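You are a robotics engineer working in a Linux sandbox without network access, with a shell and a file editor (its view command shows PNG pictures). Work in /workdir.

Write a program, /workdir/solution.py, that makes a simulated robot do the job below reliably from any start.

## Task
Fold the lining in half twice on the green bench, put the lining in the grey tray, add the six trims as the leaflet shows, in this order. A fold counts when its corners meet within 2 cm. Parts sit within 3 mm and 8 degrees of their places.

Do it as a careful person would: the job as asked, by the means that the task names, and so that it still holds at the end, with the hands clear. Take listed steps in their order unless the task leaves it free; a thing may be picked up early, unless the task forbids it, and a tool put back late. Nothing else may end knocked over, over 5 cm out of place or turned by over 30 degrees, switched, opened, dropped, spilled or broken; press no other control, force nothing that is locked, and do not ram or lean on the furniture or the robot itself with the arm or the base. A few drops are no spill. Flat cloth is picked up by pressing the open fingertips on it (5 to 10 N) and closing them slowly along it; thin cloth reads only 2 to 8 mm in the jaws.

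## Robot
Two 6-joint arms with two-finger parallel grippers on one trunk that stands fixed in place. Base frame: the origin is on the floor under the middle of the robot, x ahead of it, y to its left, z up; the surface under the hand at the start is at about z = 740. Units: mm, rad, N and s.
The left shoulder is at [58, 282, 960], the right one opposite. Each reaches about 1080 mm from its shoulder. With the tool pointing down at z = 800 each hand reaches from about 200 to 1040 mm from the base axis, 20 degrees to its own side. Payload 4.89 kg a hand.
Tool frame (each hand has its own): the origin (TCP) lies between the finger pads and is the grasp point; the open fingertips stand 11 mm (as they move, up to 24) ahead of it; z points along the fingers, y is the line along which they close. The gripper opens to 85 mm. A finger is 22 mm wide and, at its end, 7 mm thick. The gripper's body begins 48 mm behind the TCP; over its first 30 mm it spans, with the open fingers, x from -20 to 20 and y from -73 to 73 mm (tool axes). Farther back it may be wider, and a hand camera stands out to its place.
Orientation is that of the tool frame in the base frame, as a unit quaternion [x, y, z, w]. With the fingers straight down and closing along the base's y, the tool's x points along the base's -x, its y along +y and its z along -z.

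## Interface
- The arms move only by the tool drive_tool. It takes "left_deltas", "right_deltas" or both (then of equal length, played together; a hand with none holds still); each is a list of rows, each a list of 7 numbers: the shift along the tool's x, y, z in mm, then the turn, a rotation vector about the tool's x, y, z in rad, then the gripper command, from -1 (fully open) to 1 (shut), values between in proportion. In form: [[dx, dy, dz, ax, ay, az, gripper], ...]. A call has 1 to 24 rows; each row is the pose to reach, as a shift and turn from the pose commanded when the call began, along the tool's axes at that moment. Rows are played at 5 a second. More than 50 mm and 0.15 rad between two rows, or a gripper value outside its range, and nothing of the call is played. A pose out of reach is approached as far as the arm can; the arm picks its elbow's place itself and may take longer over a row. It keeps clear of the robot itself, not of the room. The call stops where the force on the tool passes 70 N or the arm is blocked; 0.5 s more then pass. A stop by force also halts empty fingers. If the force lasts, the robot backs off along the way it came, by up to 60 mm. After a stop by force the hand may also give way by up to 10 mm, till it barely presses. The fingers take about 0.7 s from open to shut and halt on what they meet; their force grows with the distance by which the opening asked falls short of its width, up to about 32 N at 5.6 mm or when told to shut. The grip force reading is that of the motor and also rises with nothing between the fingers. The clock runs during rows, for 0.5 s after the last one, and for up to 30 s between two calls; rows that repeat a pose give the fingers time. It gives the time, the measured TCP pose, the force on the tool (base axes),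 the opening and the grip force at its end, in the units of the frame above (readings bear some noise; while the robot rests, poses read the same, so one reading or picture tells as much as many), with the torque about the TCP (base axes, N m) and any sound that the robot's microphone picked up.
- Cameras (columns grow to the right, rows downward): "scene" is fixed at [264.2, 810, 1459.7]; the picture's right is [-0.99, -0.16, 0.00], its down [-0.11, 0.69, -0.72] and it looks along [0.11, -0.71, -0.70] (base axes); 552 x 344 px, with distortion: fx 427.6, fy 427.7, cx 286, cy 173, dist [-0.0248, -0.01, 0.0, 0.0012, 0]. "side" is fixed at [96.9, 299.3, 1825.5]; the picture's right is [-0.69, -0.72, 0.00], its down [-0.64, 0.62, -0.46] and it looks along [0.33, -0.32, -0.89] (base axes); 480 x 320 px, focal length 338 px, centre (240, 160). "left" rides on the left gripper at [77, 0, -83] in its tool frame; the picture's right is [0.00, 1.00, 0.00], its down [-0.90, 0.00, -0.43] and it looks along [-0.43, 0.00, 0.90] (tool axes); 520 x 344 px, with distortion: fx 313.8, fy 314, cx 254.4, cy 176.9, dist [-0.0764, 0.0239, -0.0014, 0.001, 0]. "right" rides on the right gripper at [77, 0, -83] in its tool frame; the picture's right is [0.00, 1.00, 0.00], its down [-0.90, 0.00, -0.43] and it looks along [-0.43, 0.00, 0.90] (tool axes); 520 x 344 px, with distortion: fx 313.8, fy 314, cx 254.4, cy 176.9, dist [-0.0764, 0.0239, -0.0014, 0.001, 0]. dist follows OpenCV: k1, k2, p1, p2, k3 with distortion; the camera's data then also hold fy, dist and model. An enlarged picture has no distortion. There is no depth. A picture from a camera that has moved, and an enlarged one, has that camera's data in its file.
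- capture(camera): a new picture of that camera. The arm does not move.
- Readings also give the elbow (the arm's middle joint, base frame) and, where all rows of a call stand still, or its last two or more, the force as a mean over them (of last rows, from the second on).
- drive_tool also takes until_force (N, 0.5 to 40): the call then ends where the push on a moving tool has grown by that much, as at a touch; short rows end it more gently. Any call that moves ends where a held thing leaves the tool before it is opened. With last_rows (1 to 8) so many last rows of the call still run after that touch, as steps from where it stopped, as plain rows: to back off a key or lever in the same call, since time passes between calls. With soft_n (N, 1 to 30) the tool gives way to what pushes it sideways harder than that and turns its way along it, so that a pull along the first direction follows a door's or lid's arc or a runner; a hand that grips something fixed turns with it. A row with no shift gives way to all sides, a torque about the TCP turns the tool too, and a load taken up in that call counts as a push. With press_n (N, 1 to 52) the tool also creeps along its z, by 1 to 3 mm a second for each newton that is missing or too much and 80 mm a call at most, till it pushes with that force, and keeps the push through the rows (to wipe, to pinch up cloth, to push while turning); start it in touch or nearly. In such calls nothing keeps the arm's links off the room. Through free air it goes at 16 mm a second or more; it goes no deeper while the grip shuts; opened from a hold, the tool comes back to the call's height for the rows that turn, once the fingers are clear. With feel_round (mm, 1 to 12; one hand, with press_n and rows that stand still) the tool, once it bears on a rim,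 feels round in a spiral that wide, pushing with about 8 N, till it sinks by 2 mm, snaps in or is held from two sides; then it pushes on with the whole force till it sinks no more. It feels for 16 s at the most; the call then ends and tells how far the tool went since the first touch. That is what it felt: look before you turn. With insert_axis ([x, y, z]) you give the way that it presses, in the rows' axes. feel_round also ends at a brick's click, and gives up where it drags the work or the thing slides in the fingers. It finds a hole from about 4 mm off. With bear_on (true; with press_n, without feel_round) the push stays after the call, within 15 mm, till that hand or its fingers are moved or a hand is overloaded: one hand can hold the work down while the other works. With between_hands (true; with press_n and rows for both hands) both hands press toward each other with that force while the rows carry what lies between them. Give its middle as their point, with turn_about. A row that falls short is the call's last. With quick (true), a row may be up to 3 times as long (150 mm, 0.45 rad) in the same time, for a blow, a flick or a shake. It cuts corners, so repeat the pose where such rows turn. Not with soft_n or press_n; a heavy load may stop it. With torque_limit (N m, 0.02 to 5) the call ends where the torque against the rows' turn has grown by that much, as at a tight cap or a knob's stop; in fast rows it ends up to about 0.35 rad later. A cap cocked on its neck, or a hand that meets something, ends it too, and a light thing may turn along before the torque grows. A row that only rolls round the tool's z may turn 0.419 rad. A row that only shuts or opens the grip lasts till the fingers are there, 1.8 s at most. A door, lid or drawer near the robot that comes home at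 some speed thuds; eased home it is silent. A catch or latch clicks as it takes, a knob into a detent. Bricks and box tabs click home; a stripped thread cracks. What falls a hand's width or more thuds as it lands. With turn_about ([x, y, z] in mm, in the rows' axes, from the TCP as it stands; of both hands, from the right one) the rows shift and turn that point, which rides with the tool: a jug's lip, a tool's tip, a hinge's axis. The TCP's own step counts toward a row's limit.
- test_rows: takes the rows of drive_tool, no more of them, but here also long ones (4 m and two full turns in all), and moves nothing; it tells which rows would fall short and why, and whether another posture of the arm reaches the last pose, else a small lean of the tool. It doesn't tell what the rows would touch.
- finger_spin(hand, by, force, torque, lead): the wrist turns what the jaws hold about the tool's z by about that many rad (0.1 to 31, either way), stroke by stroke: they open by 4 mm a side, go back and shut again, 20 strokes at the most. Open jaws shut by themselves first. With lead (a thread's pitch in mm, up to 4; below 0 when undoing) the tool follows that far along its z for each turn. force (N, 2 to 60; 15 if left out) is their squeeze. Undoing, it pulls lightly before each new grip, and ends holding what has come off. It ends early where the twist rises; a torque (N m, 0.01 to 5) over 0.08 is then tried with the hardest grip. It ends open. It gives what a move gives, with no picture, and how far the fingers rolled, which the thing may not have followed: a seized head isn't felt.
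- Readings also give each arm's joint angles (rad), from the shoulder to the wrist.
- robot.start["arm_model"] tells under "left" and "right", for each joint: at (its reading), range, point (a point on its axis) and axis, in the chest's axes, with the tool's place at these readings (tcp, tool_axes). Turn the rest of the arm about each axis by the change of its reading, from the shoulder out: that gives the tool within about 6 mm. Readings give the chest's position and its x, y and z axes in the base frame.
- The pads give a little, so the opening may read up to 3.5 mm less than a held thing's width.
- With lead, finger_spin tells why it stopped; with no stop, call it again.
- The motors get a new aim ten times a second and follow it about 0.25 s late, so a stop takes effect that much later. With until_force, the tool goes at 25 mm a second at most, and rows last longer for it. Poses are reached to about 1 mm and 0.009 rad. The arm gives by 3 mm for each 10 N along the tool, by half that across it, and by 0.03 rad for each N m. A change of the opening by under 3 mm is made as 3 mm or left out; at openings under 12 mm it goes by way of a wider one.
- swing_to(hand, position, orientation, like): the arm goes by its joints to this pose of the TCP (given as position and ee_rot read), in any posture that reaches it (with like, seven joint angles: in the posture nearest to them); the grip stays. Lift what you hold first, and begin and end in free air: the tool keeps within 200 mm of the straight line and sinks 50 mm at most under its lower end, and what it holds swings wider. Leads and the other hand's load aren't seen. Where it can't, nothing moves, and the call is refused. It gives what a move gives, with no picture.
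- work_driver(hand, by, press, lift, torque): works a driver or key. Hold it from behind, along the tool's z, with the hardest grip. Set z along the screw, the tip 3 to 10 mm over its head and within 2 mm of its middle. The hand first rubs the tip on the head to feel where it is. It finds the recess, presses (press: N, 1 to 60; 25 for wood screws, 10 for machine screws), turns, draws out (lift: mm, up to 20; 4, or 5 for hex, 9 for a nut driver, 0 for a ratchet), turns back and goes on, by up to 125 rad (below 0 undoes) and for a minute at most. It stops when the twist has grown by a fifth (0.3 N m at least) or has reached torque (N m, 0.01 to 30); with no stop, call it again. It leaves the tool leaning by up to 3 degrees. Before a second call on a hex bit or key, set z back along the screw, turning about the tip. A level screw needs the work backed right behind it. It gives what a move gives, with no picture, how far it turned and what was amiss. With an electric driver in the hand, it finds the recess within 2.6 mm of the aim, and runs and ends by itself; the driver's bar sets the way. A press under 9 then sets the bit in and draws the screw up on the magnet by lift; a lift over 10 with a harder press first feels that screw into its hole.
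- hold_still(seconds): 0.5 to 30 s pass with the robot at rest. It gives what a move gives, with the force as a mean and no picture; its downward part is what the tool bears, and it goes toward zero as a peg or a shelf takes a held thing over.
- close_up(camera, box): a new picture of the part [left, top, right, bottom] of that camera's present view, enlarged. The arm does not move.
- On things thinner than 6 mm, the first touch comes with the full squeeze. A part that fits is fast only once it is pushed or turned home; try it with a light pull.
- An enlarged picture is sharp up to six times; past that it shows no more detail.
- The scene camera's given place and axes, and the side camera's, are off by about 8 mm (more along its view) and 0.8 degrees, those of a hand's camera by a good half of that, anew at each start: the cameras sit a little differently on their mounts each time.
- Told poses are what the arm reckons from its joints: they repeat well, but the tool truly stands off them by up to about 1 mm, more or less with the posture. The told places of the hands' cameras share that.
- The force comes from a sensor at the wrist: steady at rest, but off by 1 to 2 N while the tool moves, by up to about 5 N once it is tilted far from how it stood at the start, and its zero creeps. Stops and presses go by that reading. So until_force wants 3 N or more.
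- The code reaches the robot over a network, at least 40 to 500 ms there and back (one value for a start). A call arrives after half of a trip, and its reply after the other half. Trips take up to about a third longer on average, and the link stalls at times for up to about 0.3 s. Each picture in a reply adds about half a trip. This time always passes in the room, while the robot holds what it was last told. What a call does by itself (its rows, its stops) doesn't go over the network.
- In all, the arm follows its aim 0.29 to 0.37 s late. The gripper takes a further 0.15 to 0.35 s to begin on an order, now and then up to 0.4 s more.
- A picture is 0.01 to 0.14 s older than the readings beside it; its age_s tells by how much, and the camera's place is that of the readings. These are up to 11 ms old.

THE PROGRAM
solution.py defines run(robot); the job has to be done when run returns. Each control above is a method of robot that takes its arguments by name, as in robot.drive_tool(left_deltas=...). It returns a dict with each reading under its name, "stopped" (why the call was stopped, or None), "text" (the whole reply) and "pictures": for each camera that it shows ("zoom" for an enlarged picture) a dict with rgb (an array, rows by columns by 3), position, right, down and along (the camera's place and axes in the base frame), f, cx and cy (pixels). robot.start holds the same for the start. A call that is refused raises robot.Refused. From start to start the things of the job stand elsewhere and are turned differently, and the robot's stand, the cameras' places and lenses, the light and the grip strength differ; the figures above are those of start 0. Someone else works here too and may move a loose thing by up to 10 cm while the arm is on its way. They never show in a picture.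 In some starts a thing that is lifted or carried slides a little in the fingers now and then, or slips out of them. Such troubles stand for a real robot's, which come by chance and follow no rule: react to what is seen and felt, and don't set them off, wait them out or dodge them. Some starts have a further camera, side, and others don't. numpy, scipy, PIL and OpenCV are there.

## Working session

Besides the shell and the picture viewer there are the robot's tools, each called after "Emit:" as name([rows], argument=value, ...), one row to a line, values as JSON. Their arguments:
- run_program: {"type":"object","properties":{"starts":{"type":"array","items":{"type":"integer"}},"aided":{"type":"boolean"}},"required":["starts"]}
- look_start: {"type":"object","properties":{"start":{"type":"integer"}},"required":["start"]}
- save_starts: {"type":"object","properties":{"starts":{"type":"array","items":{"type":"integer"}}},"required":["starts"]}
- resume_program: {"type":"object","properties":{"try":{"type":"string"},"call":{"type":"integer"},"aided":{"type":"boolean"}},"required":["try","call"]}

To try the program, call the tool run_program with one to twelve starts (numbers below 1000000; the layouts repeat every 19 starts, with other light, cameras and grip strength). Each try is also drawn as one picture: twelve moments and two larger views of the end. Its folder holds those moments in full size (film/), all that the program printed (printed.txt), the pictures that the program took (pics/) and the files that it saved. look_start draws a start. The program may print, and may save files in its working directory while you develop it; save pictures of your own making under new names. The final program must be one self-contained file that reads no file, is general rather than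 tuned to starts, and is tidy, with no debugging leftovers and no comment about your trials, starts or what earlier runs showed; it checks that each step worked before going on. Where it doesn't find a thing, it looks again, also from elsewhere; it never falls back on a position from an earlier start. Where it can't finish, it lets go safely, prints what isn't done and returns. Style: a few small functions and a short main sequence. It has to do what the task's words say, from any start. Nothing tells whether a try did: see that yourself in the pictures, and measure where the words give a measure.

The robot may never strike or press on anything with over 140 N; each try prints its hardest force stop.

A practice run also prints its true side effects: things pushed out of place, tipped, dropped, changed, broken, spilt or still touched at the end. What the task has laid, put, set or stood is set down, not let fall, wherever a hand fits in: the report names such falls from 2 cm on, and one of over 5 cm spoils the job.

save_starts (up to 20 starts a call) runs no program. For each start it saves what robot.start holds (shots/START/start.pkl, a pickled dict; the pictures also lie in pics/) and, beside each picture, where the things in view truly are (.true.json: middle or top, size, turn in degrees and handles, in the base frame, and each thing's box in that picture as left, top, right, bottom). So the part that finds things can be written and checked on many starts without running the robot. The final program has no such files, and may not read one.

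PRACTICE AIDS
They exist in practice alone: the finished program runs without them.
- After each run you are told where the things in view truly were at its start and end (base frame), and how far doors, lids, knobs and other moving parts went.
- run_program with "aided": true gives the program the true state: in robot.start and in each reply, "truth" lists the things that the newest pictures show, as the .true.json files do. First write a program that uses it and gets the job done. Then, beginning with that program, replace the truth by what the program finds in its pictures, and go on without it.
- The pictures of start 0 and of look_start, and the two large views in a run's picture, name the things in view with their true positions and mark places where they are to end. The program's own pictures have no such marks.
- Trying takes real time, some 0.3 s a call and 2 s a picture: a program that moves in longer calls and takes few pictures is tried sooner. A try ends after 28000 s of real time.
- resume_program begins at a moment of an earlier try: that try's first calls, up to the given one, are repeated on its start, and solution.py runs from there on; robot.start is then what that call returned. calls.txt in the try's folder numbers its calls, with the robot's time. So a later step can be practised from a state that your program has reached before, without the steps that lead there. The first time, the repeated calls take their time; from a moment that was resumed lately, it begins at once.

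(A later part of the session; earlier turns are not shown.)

View /workdir/runs/059_start436/film.png

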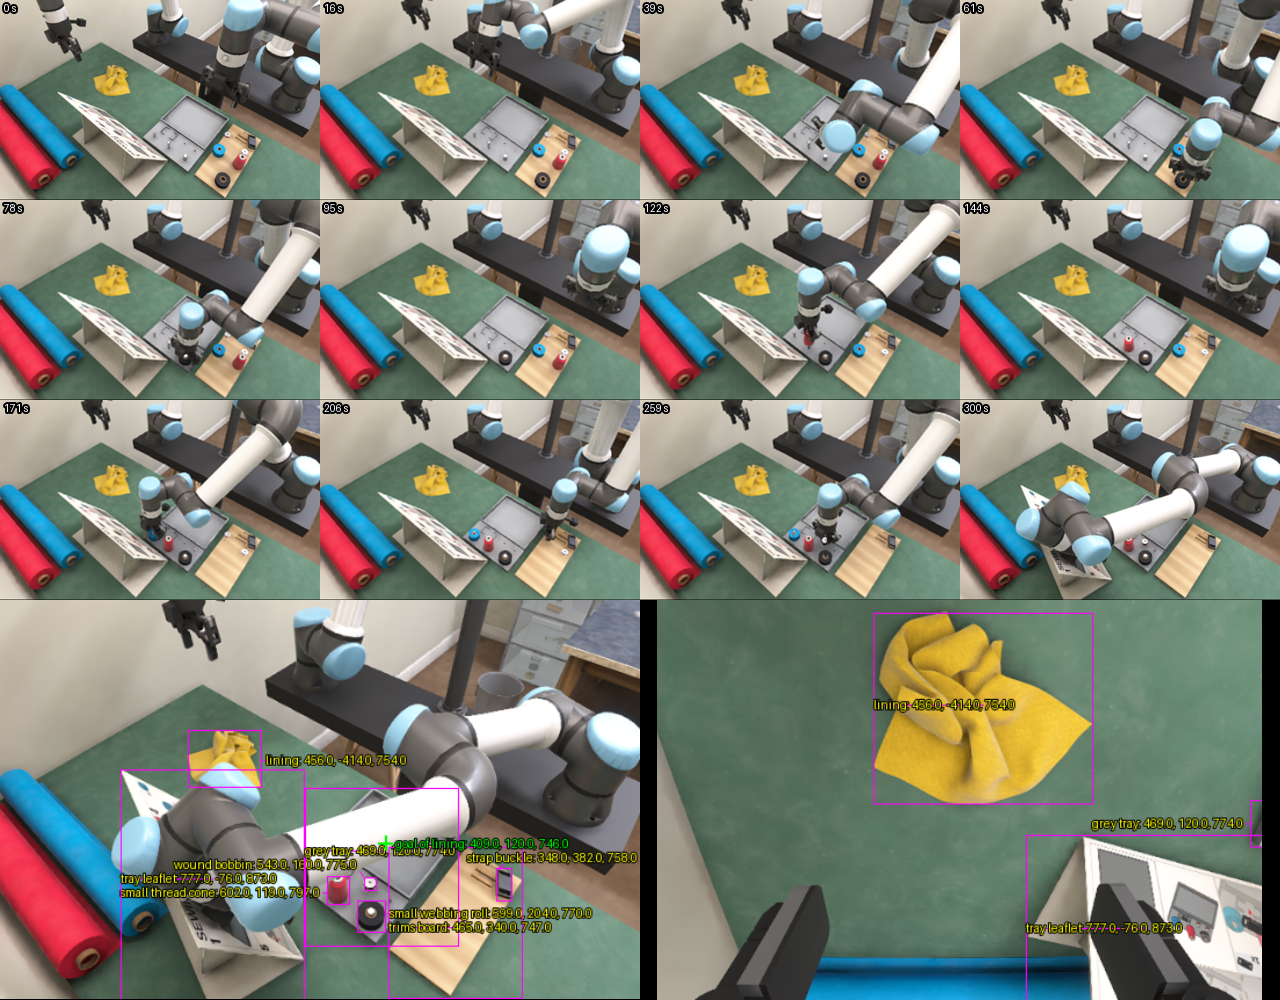

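```bash
cd /workdir; wc -l dev/*.py | tail -70; cat dev/mk; cat dev/p1_core.py
```

```text
   10 dev/check.py
  111 dev/dbg.py
   30 dev/e40.py
   19 dev/e41.py
   46 dev/e42.py
   21 dev/e43.py
   25 dev/e44.py
   14 dev/e45.py
   18 dev/e50.py
   13 dev/e51.py
  318 dev/p1_core.py
  107 dev/p2_clothsee.py
   83 dev/p3_survey.py
  189 dev/p4_spread.py
  180 dev/p5_fold.py
  162 dev/p6_trimsee.py
  244 dev/p7_trims.py
    2 dev/sub.py
   56 dev/t_cal.py
   47 dev/t_cal2.py
   17 dev/t_corn.py
   12 dev/t_tray0.py
 1724 total
#!/bin/bash
cd /workdir; f=""; for n in "$@"; do f="$f dev/$n.py"; rm -f tmp/count_$n; done; cat dev/p[0-9]_*.py dev/dbg.py $f > solution.py; python3 -m py_compile solution.py; date
python3 /workdir/dev/check.py
"""Spreads the lining, folds it twice, lays it in the tray and adds the six trims.

Lengths are in mm, in the base frame. Everything is found with the two hand cameras.
"""
import re
from contextlib import suppress

import cv2
import numpy as np
from scipy import ndimage
from scipy.optimize import least_squares
from scipy.signal import find_peaks
from scipy.spatial.transform import Rotation

HANDS = ('left', 'right')
SHOULDER = {'left': np.array([60., 420.]), 'right': np.array([60., -420.])}
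REACH = 880.            # from a shoulder's axis, with the tool pointing down
BENCH = 740.
TRAVEL = 1080.          # tool height that clears everything on the bench
OPEN = 85.
FINGERS = 24.           # the shut fingertips stand this far ahead of the TCP
X, Y, Z = np.eye(3)
CAMERA_AT = np.array([77., 0., -83.])
CAMERA_AXIS = np.array([-0.4305, 0., 0.9026])
CAMERA_TILT = 25.5


class Failed(Exception):
    """A step could not be done."""


# ---------------------------------------------------------------- geometry

def unit(v):
    return np.asarray(v, float) / np.linalg.norm(v)


def at(xy, z):
    return np.array([xy[0], xy[1], z], float)


def heading(v):
    return np.degrees(np.arctan2(v[1], v[0]))


def bearing(degrees):
    return np.array([np.cos(np.radians(degrees)), np.sin(np.radians(degrees))])


def leftward(v):
    return np.array([-v[1], v[0]])


def half_turn(degrees, around=0.):
    """The angle, give or take half turns, that lies nearest to `around`."""
    return (degrees - around + 90) % 180 - 90 + around


def tool(yaw=0., lean=0.):
    """Tool axes: fingers down, leaning away from the camera's side by `lean`, turned by `yaw`."""
    return Rotation.from_euler('yz', [180 - lean, yaw], degrees=True).as_matrix()


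def turn(axis, degrees):
    return Rotation.from_rotvec(unit(axis) * np.radians(degrees)).as_matrix()


def blend(axes, other, share):
    return axes @ Rotation.from_rotvec(Rotation.from_matrix(axes.T @ other).as_rotvec() * share).as_matrix()


def by_tips(tips, axes):
    """The pose that puts the shut fingertips at `tips`."""
    return tips - axes[:, 2] * FINGERS, axes


def wrist(hand, place, axes):
    """Where the wrist and the forearm's end stand for a pose of the tool, and the heading of the arm."""
    side = 1 if hand == 'right' else -1
    centre = place - 242 * axes[:, 2]
    out = centre[:2] - SHOULDER[hand]
    course = heading(out) - side * np.degrees(np.arcsin(min(134 / np.linalg.norm(out), 1)))
    inward = side * at(leftward(bearing(course)), 0)
    return centre, centre + 100 * side * unit(np.cross(inward, axes[:, 2])) - 127 * inward, course


def off_body(hand, tips, axes):
    """The pose at `tips`, leaning outward as far as it takes to keep the wrist off the robot."""
    for lean in range(45):
        place, leaning = by_tips(tips, turn(Y, lean) @ axes)
        if np.linalg.norm(wrist(hand, place, leaning)[0][:2] - SHOULDER[hand]) > np.interp(place[2], [850, 1090], [290, 180]):
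            break
    return place, leaning


def meeting(places, rays):
    """The point nearest to all the rays, and by how much they miss it."""
    across = np.eye(3) - np.asarray(rays)[:, :, None] * np.asarray(rays)[:, None]
    point = np.linalg.solve(across.sum(0), np.einsum('nij,nj->i', across, places))
    return point, np.linalg.norm(np.einsum('nij,nj->ni', across, point - places), axis=1).max()


# ---------------------------------------------------------------- cameras

class View:
    """A picture with its camera; `fix` corrects the camera's place on its mount."""

    def __init__(self, picture, fix=np.zeros(6)):
        told = np.array([picture['right'], picture['down'], picture['along']]).T
        self.picture, self.rgb = picture, picture['rgb']
        self.place = picture['position'] + told @ fix[:3]
        self.axes = told @ Rotation.from_rotvec(fix[3:]).as_matrix()
        self.lens = np.array([[picture['f'], 0, picture['cx']],
                              [0, picture.get('fy', picture['f']), picture['cy']], [0, 0, 1]])
        self.dist = np.array(picture.get('dist', np.zeros(5)), float)
        self.shades = {}

    def shade(self, blur):
        if blur not in self.shades:
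            self.shades[blur] = np.log(cv2.GaussianBlur(self.rgb.astype(np.float32), (0, 0), blur) + 10)
        return self.shades[blur]

    def shows(self, pixels):
        """Whether those pixels lie in the picture and beside the open fingers."""
        aside, down = np.moveaxis((pixels - self.lens[:2, 2]) / np.diag(self.lens)[:2], -1, 0)
        return np.all((pixels > 0) & (pixels < self.rgb.shape[1::-1]), -1) & ((down < 0.17) | (np.abs(aside) < 0.33))

    def rays(self, pixels):
        flat = cv2.undistortPoints(np.reshape(pixels, (-1, 1, 2)).astype(float), self.lens, self.dist)[:, 0]
        rays = np.c_[flat, np.ones(len(flat))] @ self.axes.T
        return rays / np.linalg.norm(rays, axis=1, keepdims=True)

    def points(self, pixels, z):
        rays = self.rays(pixels)
        return self.place + rays * (z - self.place[2]) / rays[:, 2:]

    def pixels(self, points):
        seen = (np.asarray(points, float) - self.place) @ self.axes
        depth = np.maximum(seen[..., 2], 1.)
        x, y = seen[..., 0] / depth, seen[..., 1] / depth
        k1, k2, p1, p2, k3 = self.dist
        r2 = np.minimum(x * x + y * y, 2.)
        gain = 1 + r2 * (k1 + r2 * (k2 + r2 * k3))
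        bent = np.stack([x * gain + 2 * p1 * x * y + p2 * (r2 + 2 * x * x),
                         y * gain + 2 * p2 * x * y + p1 * (r2 + 2 * y * y)], -1)
        return bent * np.diag(self.lens)[:2] + self.lens[:2, 2]

    def plan(self, origin, size, z, cell=1.):
        """The picture laid on the level z: rows run along x and columns along y from `origin`."""
        x, y = np.meshgrid(*(o + np.arange(0, s, cell) for o, s in zip(origin, size)), indexing='ij')
        uv = self.pixels(np.stack([x, y, np.full_like(x, z)], -1)).astype(np.float32)
        return cv2.remap(self.rgb, uv[..., 0], uv[..., 1], cv2.INTER_CUBIC)


def feature_tracks(pictures):
    """Rows of (track, picture, column, row) for the features that three pictures or more share."""
    beside_fingers = np.full(pictures[0]['rgb'].shape[:2], 255, np.uint8)
    beside_fingers[215:, :165] = beside_fingers[215:, 345:] = 0
    sift = cv2.SIFT_create(contrastThreshold=0.02, enable_precise_upscale=True)
    found = [sift.detectAndCompute(cv2.cvtColor(p['rgb'], cv2.COLOR_RGB2GRAY), beside_fingers) for p in pictures]
    tracks = {}
    for i, (spots, marks) in enumerate(found):
        for j, (other_spots, other_marks) in enumerate(found):
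            if i != j and min(len(spots), len(other_spots)) > 2:
                for best, second in cv2.BFMatcher().knnMatch(marks, other_marks, 2):
                    if best.distance < 0.75 * second.distance:
                        track = tracks.setdefault((i, best.queryIdx), [(i, *spots[best.queryIdx].pt)])
                        track.append((j, *other_spots[best.trainIdx].pt))
    return np.array([(n, *sight) for n, track in enumerate(tracks.values()) if len(track) > 2 for sight in track])


def mount_error(pictures):
    """The shift and turn of a hand camera that make the rays to shared features meet."""
    scale = np.array([5, 5, 5, .01, .01, .01])

    def misses(x, sights):
        track = sights[:, 0].astype(int)
        rays, places = np.zeros((2, len(sights), 3))
        for j in np.unique(sights[:, 1]).astype(int):
            view, mine = View(pictures[j], x * scale), sights[:, 1] == j
            rays[mine], places[mine] = view.rays(sights[mine, 2:]), view.place
        across = np.eye(3) - rays[:, :, None] * rays[:, None]
        a, b = np.zeros((track.max() + 1, 3, 3)) + 1e-9 * np.eye(3), np.zeros((track.max() + 1, 3, 1))
        np.add.at(a, track, across)
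        np.add.at(b, track, across @ places[:, :, None])
        towards = np.linalg.solve(a, b)[track, :, 0] - places
        return pictures[0]['f'] * np.cross(rays, towards / np.linalg.norm(towards, axis=1, keepdims=True))

    sights, x = feature_tracks(pictures), np.zeros(6)
    for gate in (12, 3, 1.2):
        if len(sights) < 100:
            return None
        kept = sights[~np.isin(sights[:, 0], sights[np.linalg.norm(misses(x, sights), axis=1) > gate, 0])]
        if len(kept) < 100:
            return None
        x = least_squares(lambda v: np.r_[misses(v, kept).ravel(), v], x, loss='soft_l1', f_scale=gate / 4).x
    return x * scale


# ---------------------------------------------------------------- motion

class Rig:
    """The robot, moved by poses in the base frame."""

    def __init__(self, robot):
        self.robot, self.state = robot, robot.start
        self.opening = {hand: OPEN for hand in HANDS}
        self.fix = {hand: np.zeros(6) for hand in HANDS}

    def place(self, hand):
        return np.array(self.state[hand + '_position'], float)

    def axes(self, hand):
        return Rotation.from_quat(self.state[hand + '_ee_rot']).as_matrix()

    def tips(self, hand):
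        return self.place(hand) + self.axes(hand)[:, 2] * FINGERS

    def gap(self, hand):
        return self.state[hand + '_finger_gap']

    def force(self, hand):
        return np.array(self.state[hand + '_wrist_force'], float)

    def drive(self, rows, **options):
        """Plays rows of (shift, turn, opening) for each hand; tells the row that ended the call early, if any."""
        deltas = {hand + '_deltas': [[*map(float, row[:6]), float(np.clip(1 - 2 * row[6] / OPEN, -1, 1))] for row in r]
                  for hand, r in rows.items()}
        self.state = self.robot.drive_tool(**deltas, **options)
        stop = self.state['stopped'] or ''
        short = np.array(re.findall(r'row (\d+):.*?short by ([\d.]+) mm and ([\d.]+) rad', self.state['text']), float)
        ends = [int(row) for row in re.findall(r'in row (\d+)', stop)] + [int(row) for row, _, _ in short]
        last = min(ends) - 1 if ends else None
        self.opening.update({hand: r[-1 if last is None else min(last, len(r) - 1)][6] for hand, r in rows.items()})
        if any(mm > 8 or rad > 0.08 for _, mm, rad in short):
            raise Failed('an arm could not get where it had to')
        if stop and not self.touched() and 'left the tool' not in stop:
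            raise Failed('a hand met something')
        return last

    def touched(self):
        return 'as much as was asked' in (self.state['stopped'] or '')

    def press(self, rows, force):
        """Plays rows without turns while the tools press, going on where the cloth shifts in the fingers."""
        rows = {hand: np.array(r, float) for hand, r in rows.items()}
        while len(next(iter(rows.values()))):
            last = self.drive(rows, press_n=force)
            if last is None:
                break
            rows = {hand: r[last + 1:] - np.r_[r[min(last, len(r) - 1), :6], 0] for hand, r in rows.items()}

    def plot(self, paths, step):
        """Poses at most `step` apart through each hand's goals, starting where it stands."""
        poses = {hand: [(self.place(hand), self.axes(hand))] for hand in paths}
        for goals in zip(*paths.values()):
            legs = {hand: (*poses[hand][-1], place, poses[hand][-1][1] if axes is None else axes)
                    for hand, (place, axes) in zip(paths, goals)}
            count = 1 + int(max(max(np.linalg.norm(end - start) / step, Rotation.from_matrix(old.T @ new).magnitude() / 0.14)
                                for start, old, end, new in legs.values()))
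            for hand, (start, old, end, new) in legs.items():
                poses[hand] += [(start + (end - start) * k, blend(old, new, k)) for k in np.arange(1, count + 1) / count]
        return poses

    def move(self, paths, step=48., **options):
        """Moves each hand through its list of (place, axes), in time with the other; tells if a touch ended it."""
        poses = self.plot(paths, step)
        count = len(next(iter(poses.values()))) - 1
        for first in range(0, count, 24):
            rows = {}
            for hand, track in poses.items():
                origin, frame = track[first]
                rows[hand] = [[*frame.T @ (place - origin), *Rotation.from_matrix(frame.T @ axes).as_rotvec(),
                               self.opening[hand]] for place, axes in track[first + 1:first + 25]]
            last = self.drive(rows, **options)
            if self.touched():
                return True
            if last is not None:
                rest = min(first + last + 2, count + (not self.state['stopped']))
                return self.move({hand: track[rest:] for hand, track in poses.items()}, step, **options)
        return False

    def go(self, hand, place, axes=None, **options):
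        return self.move({hand: [(place, axes)]}, **options)

    def shift(self, hands, by, **options):
        return self.move({hand: [(self.place(hand) + by, None)] for hand in hands}, **options)

    def rise(self, hands, z):
        """Up to that height; an outstretched arm is drawn in on the way."""
        paths = {}
        for hand in hands:
            out = wrist(hand, self.place(hand), self.axes(hand))[0][:2] - SHOULDER[hand]
            if self.place(hand)[2] < z - 3:
                paths[hand] = [(at(self.place(hand)[:2] - unit(out) * max(np.linalg.norm(out) - 830, 0), z), None)]
        if paths:
            self.move(paths)

    def grip(self, hands, *openings):
        while openings:
            last = self.drive({hand: [[0] * 6 + [opening] for opening in openings] for hand in hands})
            openings = () if last is None else openings[last + 1:]

    def wait(self, seconds=0.5):
        self.state = self.robot.hold_still(seconds=seconds)

    def look(self, hand, box=None):
        if box is None:
            return View(self.robot.capture(camera=hand)['pictures'][hand], self.fix[hand])
        return View(self.robot.close_up(camera=hand, box=box)['pictures']['zoom'], self.fix[hand])

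    def look_at(self, hand, target, distance, yaw=0., slant=0., roll=0., box=None):
        """A picture of `target` from that far; the camera's axis is off the vertical by `slant`, and sideways by `roll`."""
        axes = turn(at(bearing(yaw), 0), roll) @ tool(yaw, slant - CAMERA_TILT)
        self.opening[hand] = OPEN
        self.go(hand, target - axes @ (CAMERA_AXIS * distance + CAMERA_AT), axes)
        self.wait()
        return self.look(hand, box)
```

```bash
cd /workdir; cat dev/p6_trimsee.py; cat dev/p7_trims.py; cat dev/e51.py
```

```text
# ---------------------------------------------------------------- seeing the tray and the trims

PLATE = 757.            # height of the tray's plate, which carries the pegs
RANDOM = np.random.default_rng(0)


def ring(radius, z, count, centre=(0, 0), span=180):
    """An edge is a list of short strokes, each a pair of points."""
    return [[at(centre + radius * bearing(a + more), z) for more in (-1, 1)] for a in (np.arange(count) * 2 + 1) * span / count - span]


def line(start, end, count):
    return [[np.add(start, np.subtract(end, start) * (k + more) / count) for more in (0.4, 0.6)] for k in range(count)]


def frame(xs, ys, z, count):
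    corners = [(xs[0], ys[0], z), (xs[1], ys[0], z), (xs[1], ys[1], z), (xs[0], ys[1], z)]
    return sum((line(corners[k - 1], corners[k], count) for k in range(4)), [])


def flanks(upper, lower, count):
    """The sides of a round thing, between two (radius, z); x points towards the camera."""
    return sum((line((0, way * upper[0], upper[1]), (0, way * lower[0], lower[1]), count) for way in (1, -1)), [])


class Shape:
    """A thing in its own frame: its edges, and points that have its colour. A trim's origin is the middle of its top."""

    def __init__(self, name, edges, colour=None, body=(), width=0., height=0., round_=True):
        self.name, self.edges, self.colour, self.body = name, np.array(edges), colour, np.array(body)
        self.width, self.height, self.round = width, height, round_


def spool(name, colour, radii, height):
    edges = sum((ring(radius, 0, 24) for radius in radii), ring(radii[0], -height, 12, span=80))
    return Shape(name, edges + flanks((radii[0], 0), (radii[0], -height), 4), colour,
                 np.mean(ring(0.7 * radii[0], -height / 4, 12), 1), 2 * radii[0], height)


WEBBING = spool('webbing roll', 'black', (28, 11.2, 9), 25)
ZIP_TAPE = spool('zip tape roll', 'blue', (25, 8.4, 6), 30)
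BOBBIN = spool('bobbin', 'white', (12.9, 2.9), 11.5)
CONE = Shape('thread cone', ring(11.1, 0, 20) + ring(6.5, 0, 12) + ring(11.1, -8.5, 8, span=80) + ring(17.5, -14, 16) +
             ring(23.5, -67, 10, span=80) + ring(21.5, -72, 8, span=80) + ring(21.5, -78, 8, span=80) +
             flanks((17.5, -14), (23.5, -67), 10), 'red', np.mean(ring(15, -40, 12), 1), 38, 78)
BUCKLE = Shape('buckle', frame((-16, 16), (-32, 32), 0, 10) + frame((-16, 16), (-32, 32), -10, 8) +
               frame((-13.5, 13.5), (19, 28.6), 0, 4) + frame((-13.5, 13.5), (-19, -28.6), 0, 4), 'dark',
               np.mean(frame((-13, 13), (-17, 17), -2, 3), 1), 33, 10.3, False)
PEGS = [(130, 85, 35, 6.5), (133, 0, 51, 4), (131, -87, 34, 3.4), (74, 40, 20, 1.3), (74, 95, 20, 1.3)]
POCKET = np.array([75., -45.])
TRAY = Shape('tray', frame((-165, 45), (-125, 125), 10, 16) + line((40, -120, 10), (40, 120, 10), 10) +
             line((165, -125, 0), (165, 125, 0), 20) + sum((line((55, y, 0), (165, y, 0), 10) for y in (-125, 125)), []) +
             sum((ring(radius, z, 8, (x, y)) for x, y, z, radius in PEGS), []) +
             sum((frame(POCKET[0] + np.array([-a, a]), POCKET[1] + np.array([-b, b]), 8.2, 4)
                  for a, b in ((17.15, 32.8), (20, 35.7))), []), round_=False)


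def tints(rgb, grey):
    """Where a picture has each trim's colour, judged against the grey of the tray."""
    red, green, blue = np.moveaxis(np.log((cv2.GaussianBlur(rgb, (0, 0), 1.) + 4.) / (grey + 4)), -1, 0)
    plain = (np.abs(red - blue) < 0.25) & (green - red < 0.17)
    return {'black': plain & (green < -0.6), 'dark': plain & (green < 0.15), 'white': plain & (green > -0.5),
            'blue': (blue - red > 0.7) & (blue > green), 'red': red - green > 0.55}


def sample(image, pixels):
    flat = np.clip(pixels, -9, 9999).astype(np.float32).reshape(len(pixels), -1, 2)
    return cv2.remap(image, flat, None, cv2.INTER_LINEAR, borderMode=cv2.BORDER_REPLICATE).reshape(*pixels.shape[:-1], -1)


def match(views, shape, places, axes, reach):
    """For each pose, how well the pictures change across the shape's edges (0 to 1), looking `reach` to either side."""
    total = count = 0
    for view in views:
        facing = axes
        if shape.round:
            side = np.cross(axes[..., 2], view.place - places + 1e-3)
            side /= np.linalg.norm(side, axis=1, keepdims=True)
            facing = np.stack([np.cross(side, axes[..., 2]), side, axes[..., 2]], -1)
        strokes = view.pixels(places[:, None] + shape.edges.reshape(-1, 3) @ np.swapaxes(facing, 1, 2))
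        middle, along = (strokes[:, ::2] + strokes[:, 1::2]) / 2, strokes[:, ::2] - strokes[:, 1::2]
        step = max(round(2 * reach * view.lens[0, 0] / np.linalg.norm(places.mean(0) - view.place)) / 2, 1.)
        along *= step / (np.linalg.norm(along, axis=-1, keepdims=True) + 1e-9)
        shade = view.shade(step / 2)
        cross, run = (np.linalg.norm(sample(shade, middle + way) - sample(shade, middle - way), axis=-1)
                      for way in (along[..., ::-1] * [1, -1], along))
        shown = view.shows(middle)
        total, count = total + np.sum(shown * np.maximum(cross - run, 0) / (cross + 0.3), 1), count + shown.sum(1)
    return total / np.maximum(count, 60)


class Sighting:
    """A shape at a pose, refined until its edges lie on those in the pictures; `doubt` is in mm and degrees."""

    def __init__(self, views, shape, place, axes, doubt, finest=0.4):
        centre, spread = np.zeros(6), np.diag(np.square(doubt, dtype=float))
        for reach in [*np.geomspace(max(doubt[0], finest), finest, 10)] + [finest] * 4:
            tries = RANDOM.multivariate_normal(centre, spread, 240, check_valid='ignore')
            scores = match(views, shape, place + tries[:, :3], Rotation.from_rotvec(tries[:, 3:], degrees=True).as_matrix() @ axes, reach)
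            best = tries[np.argsort(-scores)[:30]]
            centre, spread = best.mean(0), 0.8 * (best - centre).T @ (best - centre) / 30 + 0.15 * spread
        self.shape, self.score = shape, scores.max()
        self.place, self.axes = place + centre[:3], Rotation.from_rotvec(centre[3:], degrees=True).as_matrix() @ axes
        self.up = self.axes[:, 2]
        self.tilt = np.degrees(np.arccos(np.clip(self.up[2], -1, 1)))
        self.middle = self.place - self.up * shape.height / 2

    def point(self, own):
        return self.place + np.asarray(own) @ self.axes.T

    def cloud(self):
        return self.point(self.shape.edges.mean(1))


def grid(xs, ys, step):
    return np.stack(np.meshgrid(np.arange(*xs, step), np.arange(*ys, step)), -1).reshape(-1, 2)


def likeliest(places, scores, count, apart):
    """The indices of the best scores whose places lie that far apart."""
    scores, chosen = scores.copy(), []
    while len(chosen) < count and len(scores) and scores.max() > 0:
        chosen.append(np.argmax(scores))
        scores[np.linalg.norm(places - places[chosen[-1]], axis=1) < apart] = 0
    return chosen


def tray_in(views):
    """The tray, wherever it stands in front of the robot."""
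    xy = grid((330, 640), (-60, 340), 6)
    places, turns = np.c_[xy, np.full(len(xy), PLATE)], [turn(Z, yaw) for yaw in range(-20, 21, 4)]
    scores = np.array([match(views, TRAY, places, axes[None], 4) for axes in turns])
    return max((Sighting(views, TRAY, places[k], turns[scores[:, k].argmax()], (3, 3, 0, 0, 0, 1.5), 1)
                for k in likeliest(places, scores.max(0), 4, 12)), key=lambda tray: tray.score)


def trims_in(views, shape, grey, spots, toppled):
    """Where among `spots` such a trim may be, the likeliest first; with `toppled`, also on its side."""
    masks = [tints(view.rgb, grey)[shape.colour].astype(np.float32) for view in views]

    def coloured(places, axes):
        pixels = [view.pixels(places[:, None] + shape.body @ np.swapaxes(axes, 1, 2)) for view in views]
        return np.max([np.mean(sample(mask, uv)[..., 0] * view.shows(uv), 1) for view, mask, uv in zip(views, masks, pixels)], 0)

    rests = [(turn(Z, yaw), shape.height) for yaw in (range(1) if shape.round else range(0, 180, 12))]
    rests += [(turn(Z, yaw) @ turn(Y, 93), shape.width / 2) for yaw in range(0, 360, 15) if shape.round and toppled]
    poses = []
    for axes, height in rests:
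        places = np.c_[spots, np.full(len(spots), BENCH + 7 + height)]
        places = places[coloured(places, axes[None]) > 0.6]
        if len(places):
            scores = match(views, shape, places, np.tile(axes, (len(places), 1, 1)), 3)
            poses += [(scores[k], places[k], axes) for k in likeliest(places, scores, 6, 20)]
    if not poses:
        return []
    scores, places, axes = map(np.array, zip(*poses))
    found = [Sighting(views, shape, places[k], axes[k], (3, 3, 6, 8, 8, 6), 1) for k in likeliest(places, scores, 4, 20)]
    for trim in found:
        trim.score *= min(coloured(trim.place[None], trim.axes[None])[0] / 0.8, 1)
    return sorted(found, key=lambda trim: -trim.score)


# ---------------------------------------------------------------- adding the trims

# In the leaflet's order: the trim, its seat on the tray, the height of the peg or pocket there.
KIT = [(shape, np.array(seat[:2], float), seat[2])
       for shape, seat in zip((WEBBING, CONE, ZIP_TAPE, BOBBIN, BOBBIN, BUCKLE), PEGS + [(*POCKET, 8)])]
GRIP_DEPTH = {WEBBING: 20, CONE: 38, ZIP_TAPE: 19, BOBBIN: 10.5, BUCKLE: 8.5}
SURE = {WEBBING: 0.45, CONE: 0.25, ZIP_TAPE: 0.45, BOBBIN: 0.45, BUCKLE: 0.33}
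LEAFLET = np.array([(172 + 0.57 * z, y, z - 17) for z in range(0, 200, 15) for y in range(-200, 40, 15)])


def reach_of_fingers(opening):
    return FINGERS - 13 * (opening / OPEN) ** 3


def clearance(place, axes, opening, cloud):
    """How near the left gripper and its camera come to any of those points."""
    seen = (cloud - place) @ axes
    back = reach_of_fingers(opening) - seen[:, 2]
    thick = np.interp(back, [35, 45, 95, 105], [11, 20, 20, 45])
    wide = np.interp(back, [0, 30, 45, 75], [opening / 2 + 8, opening / 2 + 14, opening / 2 + 32, opening / 6 + 60])
    gaps = np.max([np.abs(seen[:, 0]) - thick, np.abs(seen[:, 1]) - wide, -back], 0)
    return min(gaps.min(), np.linalg.norm(seen - CAMERA_AT, axis=1).min() - 35)


def strain(place, axes, opening, cloud):
    """The cost of a pose for the left arm: out of its easy reach, near to things, or turned far."""
    centre, forearm, course = wrist('left', place, axes)
    out = centre[:2] - SHOULDER['left']
    twist = abs((heading(axes[:, 1]) - 90 - course + 180) % 360 - 180)
    misses = [285 - np.linalg.norm(out), np.linalg.norm(out) - 850, 240 - abs(leftward(unit(out)) @ centre[:2]),
              850 - forearm[2], 3 * (twist - 135), BENCH + 45 - (place + axes @ CAMERA_AT)[2]]
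    return 10 * np.maximum(misses, 0).sum() + 6 * max(10 - clearance(place, axes, opening, cloud), 0) + twist / 15


def two_looks(rig, target, box):
    return [rig.look_at('left', target, 270, roll=roll, box=box) for roll in (25, -25)]


def find_tray(rig):
    """The tray, and its grey as the left camera sees it."""
    rig.rise(['left'], TRAVEL - 150)
    for target in ([500, 120], [460, 0], [460, 240]):
        tray = tray_in([rig.look_at('left', at(target, BENCH), 500)])
        if tray.score > 0.3:
            views = two_looks(rig, tray.point([80, 0, 20]), None)
            tray = Sighting(views, TRAY, tray.place, tray.axes, (2, 2, 1, 0, 0, 0.5))
            tray.grey = np.median(sample(views[0].rgb, views[0].pixels(tray.point([[(57, y, 0) for y in range(0, 120, 5)]])))[0], 0)
            if tray.score > 0.3:
                return tray
    raise Failed('the tray was not found')


def look_closely(rig, shape, place, axes):
    views = two_looks(rig, place - axes[:, 2] * shape.height / 2, [135, 95, 375, 255])
    return max((Sighting(views, shape, place, axes, doubt, 0.3) for doubt in ((3, 3, 4, 7, 7, 4), (2, 2, 3, 4, 4, 3))),
               key=lambda trim: trim.score)


def find_trim(rig, shape, tray, placed):
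    """A loose trim of that shape, points on all that stands near it, and spots on the bare bench."""
    for aside, toppled in ((240, shape is CONE), (0, shape is CONE), (240, True), (0, True), (520, True), (-300, True)):
        rig.rise(['left'], TRAVEL - 150)
        views = [rig.look_at('left', tray.point([x, aside, 0]), 450) for x in (110, -70)]
        spots = tray.place[:2] + grid((-300, 300), (aside - 120, aside + 220), 4)
        spots = spots[(spots[:, 0] > 220) & np.all([np.linalg.norm(spots - other.place[:2], axis=1) > 20 for other in [tray] + placed], 0)]
        for guess in trims_in(views, shape, tray.grey, spots, toppled)[:3]:
            trim = look_closely(rig, shape, guess.place, guess.axes) if guess.score > 0.25 else guess
            note('guess', guess, trim)
            if trim.score > SURE[shape] and all(np.linalg.norm(trim.middle - other.middle) > 15 for other in placed):
                near = spots[np.linalg.norm(spots - trim.middle[:2], axis=1) < 130]
                others = [other for kind in SURE for other in trims_in(views, kind, tray.grey, near, kind is CONE)[:2]
                          if other.score > SURE[kind] + 0.05 and np.linalg.norm(other.middle - trim.middle) > 22]
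                cloud = np.vstack([other.cloud() for other in [tray] + placed + others] + [tray.point(LEAFLET)])
                return trim, cloud, bare_spots(views, trim.middle[:2])
    raise Failed(f'the {shape.name} was not found')


def bare_spots(views, near):
    """Spots with room on the bare bench within the left hand's easy reach, the nearest first."""
    origin, size = np.array([200., -500.]), np.array([600., 1300.])
    bare = np.any([ndimage.binary_opening(is_bench(view.plan(origin, size, BENCH, 4.))) for view in views], 0)
    spots = np.argwhere(ndimage.distance_transform_edt(ndimage.binary_closing(bare)) > 17)[::7] * 4 + origin
    spots = spots[np.abs(np.linalg.norm(spots - SHOULDER['left'], axis=1) - 560) < 200]
    return spots[np.argsort(np.linalg.norm(spots - near, axis=1))]


def grasps(trim):
    """The (cost, width, place, axes) of the ways to take a trim; with no cost it can go straight to its seat."""
    shape = trim.shape
    if trim.tilt > 45:
        tip = heading(trim.up)
        for lean in (55, 45, 20, 0, -20):
            for axes in (tool(tip, -lean), tool(tip + 180, lean)):
                yield 100 - lean, shape.width + 4, trim.middle + 3 * Z - 6 * axes[:, 2], axes
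        return
    for yaw in range(0, 360, 10 if shape.round else 90):
        crosswise = not shape.round and yaw % 180 == 0
        width = 64 if crosswise else shape.width
        for lean in (0, 10, -10, 20, -20, 30, -30):
            axes = trim.axes @ tool(yaw, lean)
            tips = trim.point([0, 0, 11 * np.sin(np.radians(abs(lean))) - GRIP_DEPTH[shape]])
            yield 40 * crosswise + 30 * bool(lean) + abs(lean), width, tips - axes[:, 2] * reach_of_fingers(width), axes


def pick_up(rig, trim, cloud, tried):
    """Takes the trim in the left hand; tells whether it can go straight to its seat."""
    def cost(extra, width, place, axes):
        again = sum(abs(axes[:, 1] @ closing) > 0.85 for closing in tried)
        return extra + 50 * again + 20 * abs(axes[2, 1]) + strain(place, axes, min(width + 14, OPEN), cloud)

    extra, width, place, axes = min(grasps(trim), key=lambda grasp: cost(*grasp))
    note('grasp', extra, cost(extra, width, place, axes), heading(axes[:, 1]) - 90, clearance(place, axes, width + 14, cloud))
    tried.append(axes[:, 1])
    over = place - axes[:, 2] * (GRIP_DEPTH[trim.shape] + 25)
    rig.opening['left'] = min(width + 14, OPEN)
    rig.move({'left': [(over + 70 * Z, axes), (over, axes)]})
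    again = Sighting([rig.look('left')], trim.shape, trim.place, trim.axes, (1.5, 1.5, 1, 2, 2, 2))
    note('again', again, again.place - trim.place)
    if again.score < 0.6 * SURE[trim.shape] or np.linalg.norm(again.place - trim.place) > 5:
        raise Failed(f'the {trim.shape.name} has been moved')
    rig.go('left', place, axes, until_force=5)
    short = np.linalg.norm(rig.place('left') - place)
    if short > GRIP_DEPTH[trim.shape] * 0.6:
        raise Failed(f'the fingers could not get round the {trim.shape.name}')
    if rig.touched():
        rig.shift(['left'], -1.5 * axes[:, 2])
    rig.grip(['left'], width + 6, width, width - 6, 0, 0)
    note('gripped', short, rig.gap('left'))
    if abs(rig.gap('left') + 1 - width) > 6:
        raise Failed(f'the {trim.shape.name} is not in the fingers')
    hold = (axes.T @ (trim.place - rig.place('left')), axes.T @ trim.axes)
    return hold, extra == 0 and short < 3


def in_hand(rig, shape, hold):
    """How the trim sits in the tool's frame now, and the picture that shows it."""
    rig.wait()
    view, place, axes = rig.look('left'), rig.place('left'), rig.axes('left')
    if rig.gap('left') < shape.width - 8:
        raise Failed(f'the {shape.name} has slipped out of the fingers')
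    trim = max((Sighting([view], shape, place + axes @ hold[0], axes @ hold[1], doubt, 0.3)
                for doubt in ((1, 1, 1, 2, 2, 1), (3, 3, 3, 7, 7, 3))), key=lambda seen: seen.score)
    note('inhand', trim, axes.T @ (trim.place - place), hold[0], np.degrees(axes.T @ trim.up)[:2])
    return (axes.T @ (trim.place - place), axes.T @ trim.axes), view


def carrying(hold, place, axes):
    """The tool's pose that brings the held trim to that pose."""
    turned = axes @ hold[1].T
    return place - turned @ hold[0], turned


def carry(rig, shape, hold, place, axes, cloud):
    """Takes the held trim to that pose of the tool, no higher than what stands on the way makes needful."""
    start = rig.place('left')
    way = start[:2] + np.linspace(0, 1, 40)[:, None] * (place - start)[:2]
    aside = np.linalg.norm(cloud[:, None, :2] - way, axis=2).min(1)
    below = max(shape.height - GRIP_DEPTH[shape], shape.width / 4) + FINGERS
    tops = cloud[:, 2] + np.interp(aside - shape.width / 2, [20, 30, 110, 120], [below + 10, -15, -45, -300])
    level = max(tops.max(), start[2] + 25, place[2])
    rig.move({'left': [(at(start, level), None), (at(place, level), axes), (place, axes)]}, step=25)


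def let_go(rig, width):
    rig.grip(['left'], *[min(width + more, OPEN) for more in (0, 4, 9, 9, 9)])
    rig.shift(['left'], -35 * rig.axes('left')[:, 2], step=12)
    rig.shift(['left'], 50 * Z)


def set_aside(rig, shape, hold, cloud, spots):
    """Sets the held trim on the bare bench, upright if the hand can turn it so, to be taken afresh."""
    gap, options = rig.gap('left'), []
    upright = hold[1][2, 2] < -0.65
    for spot in spots[:40]:
        for yaw in range(0, 360, 15) if upright else [90]:
            axes = turn(Z, yaw) @ (np.eye(3) if upright else turn(Y, 90) @ turn(Z, heading(hold[1][2, :2])).T)
            place, axes = carrying(hold, at(spot, BENCH + (shape.height if upright else shape.width / 2 + 4)), axes)
            cost = strain(place, axes, gap + 12, cloud) + np.linalg.norm(spot - spots[0]) / 10
            options.append((cost + 8 * Rotation.from_matrix(axes @ rig.axes('left').T).magnitude(), place, axes))
    if not options:
        raise Failed(f'there is no room to set the {shape.name} down')
    cost, place, axes = min(options, key=lambda option: option[0])
    note('aside', cost, place, axes[:, 2], heading(axes[:, 1]) - 90)
    carry(rig, shape, hold, place + 30 * Z, axes, cloud)
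    if rig.go('left', place - 8 * Z, axes, until_force=4):
        rig.shift(['left'], 0.5 * Z)
    let_go(rig, gap + 3)


def put_on_seat(rig, shape, seat, rise, tray, hold, cloud):
    """Lowers the held trim on to its peg or into its pocket; tells whether it went home."""
    def pose(height, yaw):
        return carrying(hold, tray.point([*seat, shape.height + height]), tray.axes @ turn(Z, yaw))

    yaw = min(range(0, 360, 10 if shape.round else 180), key=lambda a: strain(*pose(0, a), shape.width + 9, cloud))
    note('seat', heading(pose(0, yaw)[1][:, 1]) - 90, clearance(*pose(0, yaw), shape.width + 9, cloud))
    carry(rig, shape, hold, *pose(rise + 18, yaw), cloud)
    for _ in range(3):
        hold, view = in_hand(rig, shape, hold)
        seen = Sighting([view], TRAY, tray.place, tray.axes, (1.5, 1.5, 1, 0, 0, 0.3), 0.3)
        note('tray', seen.score, seen.point([*seat, 0]) - tray.point([*seat, 0]))
        tray = seen
        yaw = heading((tray.axes.T @ rig.axes('left') @ hold[1])[:, 0]) if shape.round else yaw
        rig.go('left', *pose(rise + 4, yaw), step=10)
        off = pose(rise + 4, yaw)[0] - rig.place('left')
        place, axes = pose(-1.5, yaw)
        rig.go('left', place, axes, until_force=7)
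        note('down2', off, rig.place('left') - place, rig.force('left'), rig.touched())
        if rig.place('left')[2] > place[2] + 4:
            rig.drive({'left': [[0] * 7] * 4}, press_n=10, feel_round=4)
            note('felt', rig.place('left') - place, rig.state['text'])
        if rig.place('left')[2] < place[2] + 4:
            let_go(rig, shape.width + 2)
            return True
        rig.go('left', at(rig.place('left'), pose(rise + 18, yaw)[0][2]), step=10)
    return False


def seated(rig, shape, seat, tray):
    """The trim on that seat, if it sits there properly."""
    trim = look_closely(rig, shape, tray.point([*seat, shape.height]), tray.axes)
    off = trim.place - tray.point([*seat, shape.height])
    note('seated', trim, off, half_turn(heading(trim.axes[:, 0]) - heading(tray.axes[:, 0])))
    if trim.score > 0.8 * SURE[shape] and np.linalg.norm(off[:2]) < 3.5 and abs(off[2]) < 2.5 and trim.tilt < 6:
        return trim


def add_trim(rig, shape, seat, rise, tray, placed):
    tried = []
    for _ in range(10):
        try:
            trim, cloud, spots = find_trim(rig, shape, tray, placed)
            hold, ready = pick_up(rig, trim, cloud, tried)
            tried = []
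            if not ready or not put_on_seat(rig, shape, seat, rise, tray, hold, cloud):
                set_aside(rig, shape, hold, cloud, spots)
            elif trim := seated(rig, shape, seat, tray):
                return trim
        except Failed as e:
            note('failed', e)
            let_go(rig, max(rig.gap('left'), rig.opening['left'] - 9))
    raise Failed(f'the {shape.name} could not be put in its place')
def run(robot):
    rig = Rig(robot); survey_left(rig); log('VARIANT', layout(robot))
    try:
        tray = find_tray(rig); log('tray', _sight(tray), tray.grey); placed = []
        for shape, seat, rise in KIT:
            placed.append(add_trim(rig, shape, seat, rise, tray, placed)); log('RESULT', shape.name, rig.state['clock'])
    except Failed as e: log('RESULT FAILED', e)
    except Exception as e:
        import traceback; log('RESULT CRASH', traceback.format_exc()[-600:])
_find = find_trim
def find_trim(rig, *a):
    if rig.state['clock'] > 520: raise RuntimeError('time')
    return _find(rig, *a)
```

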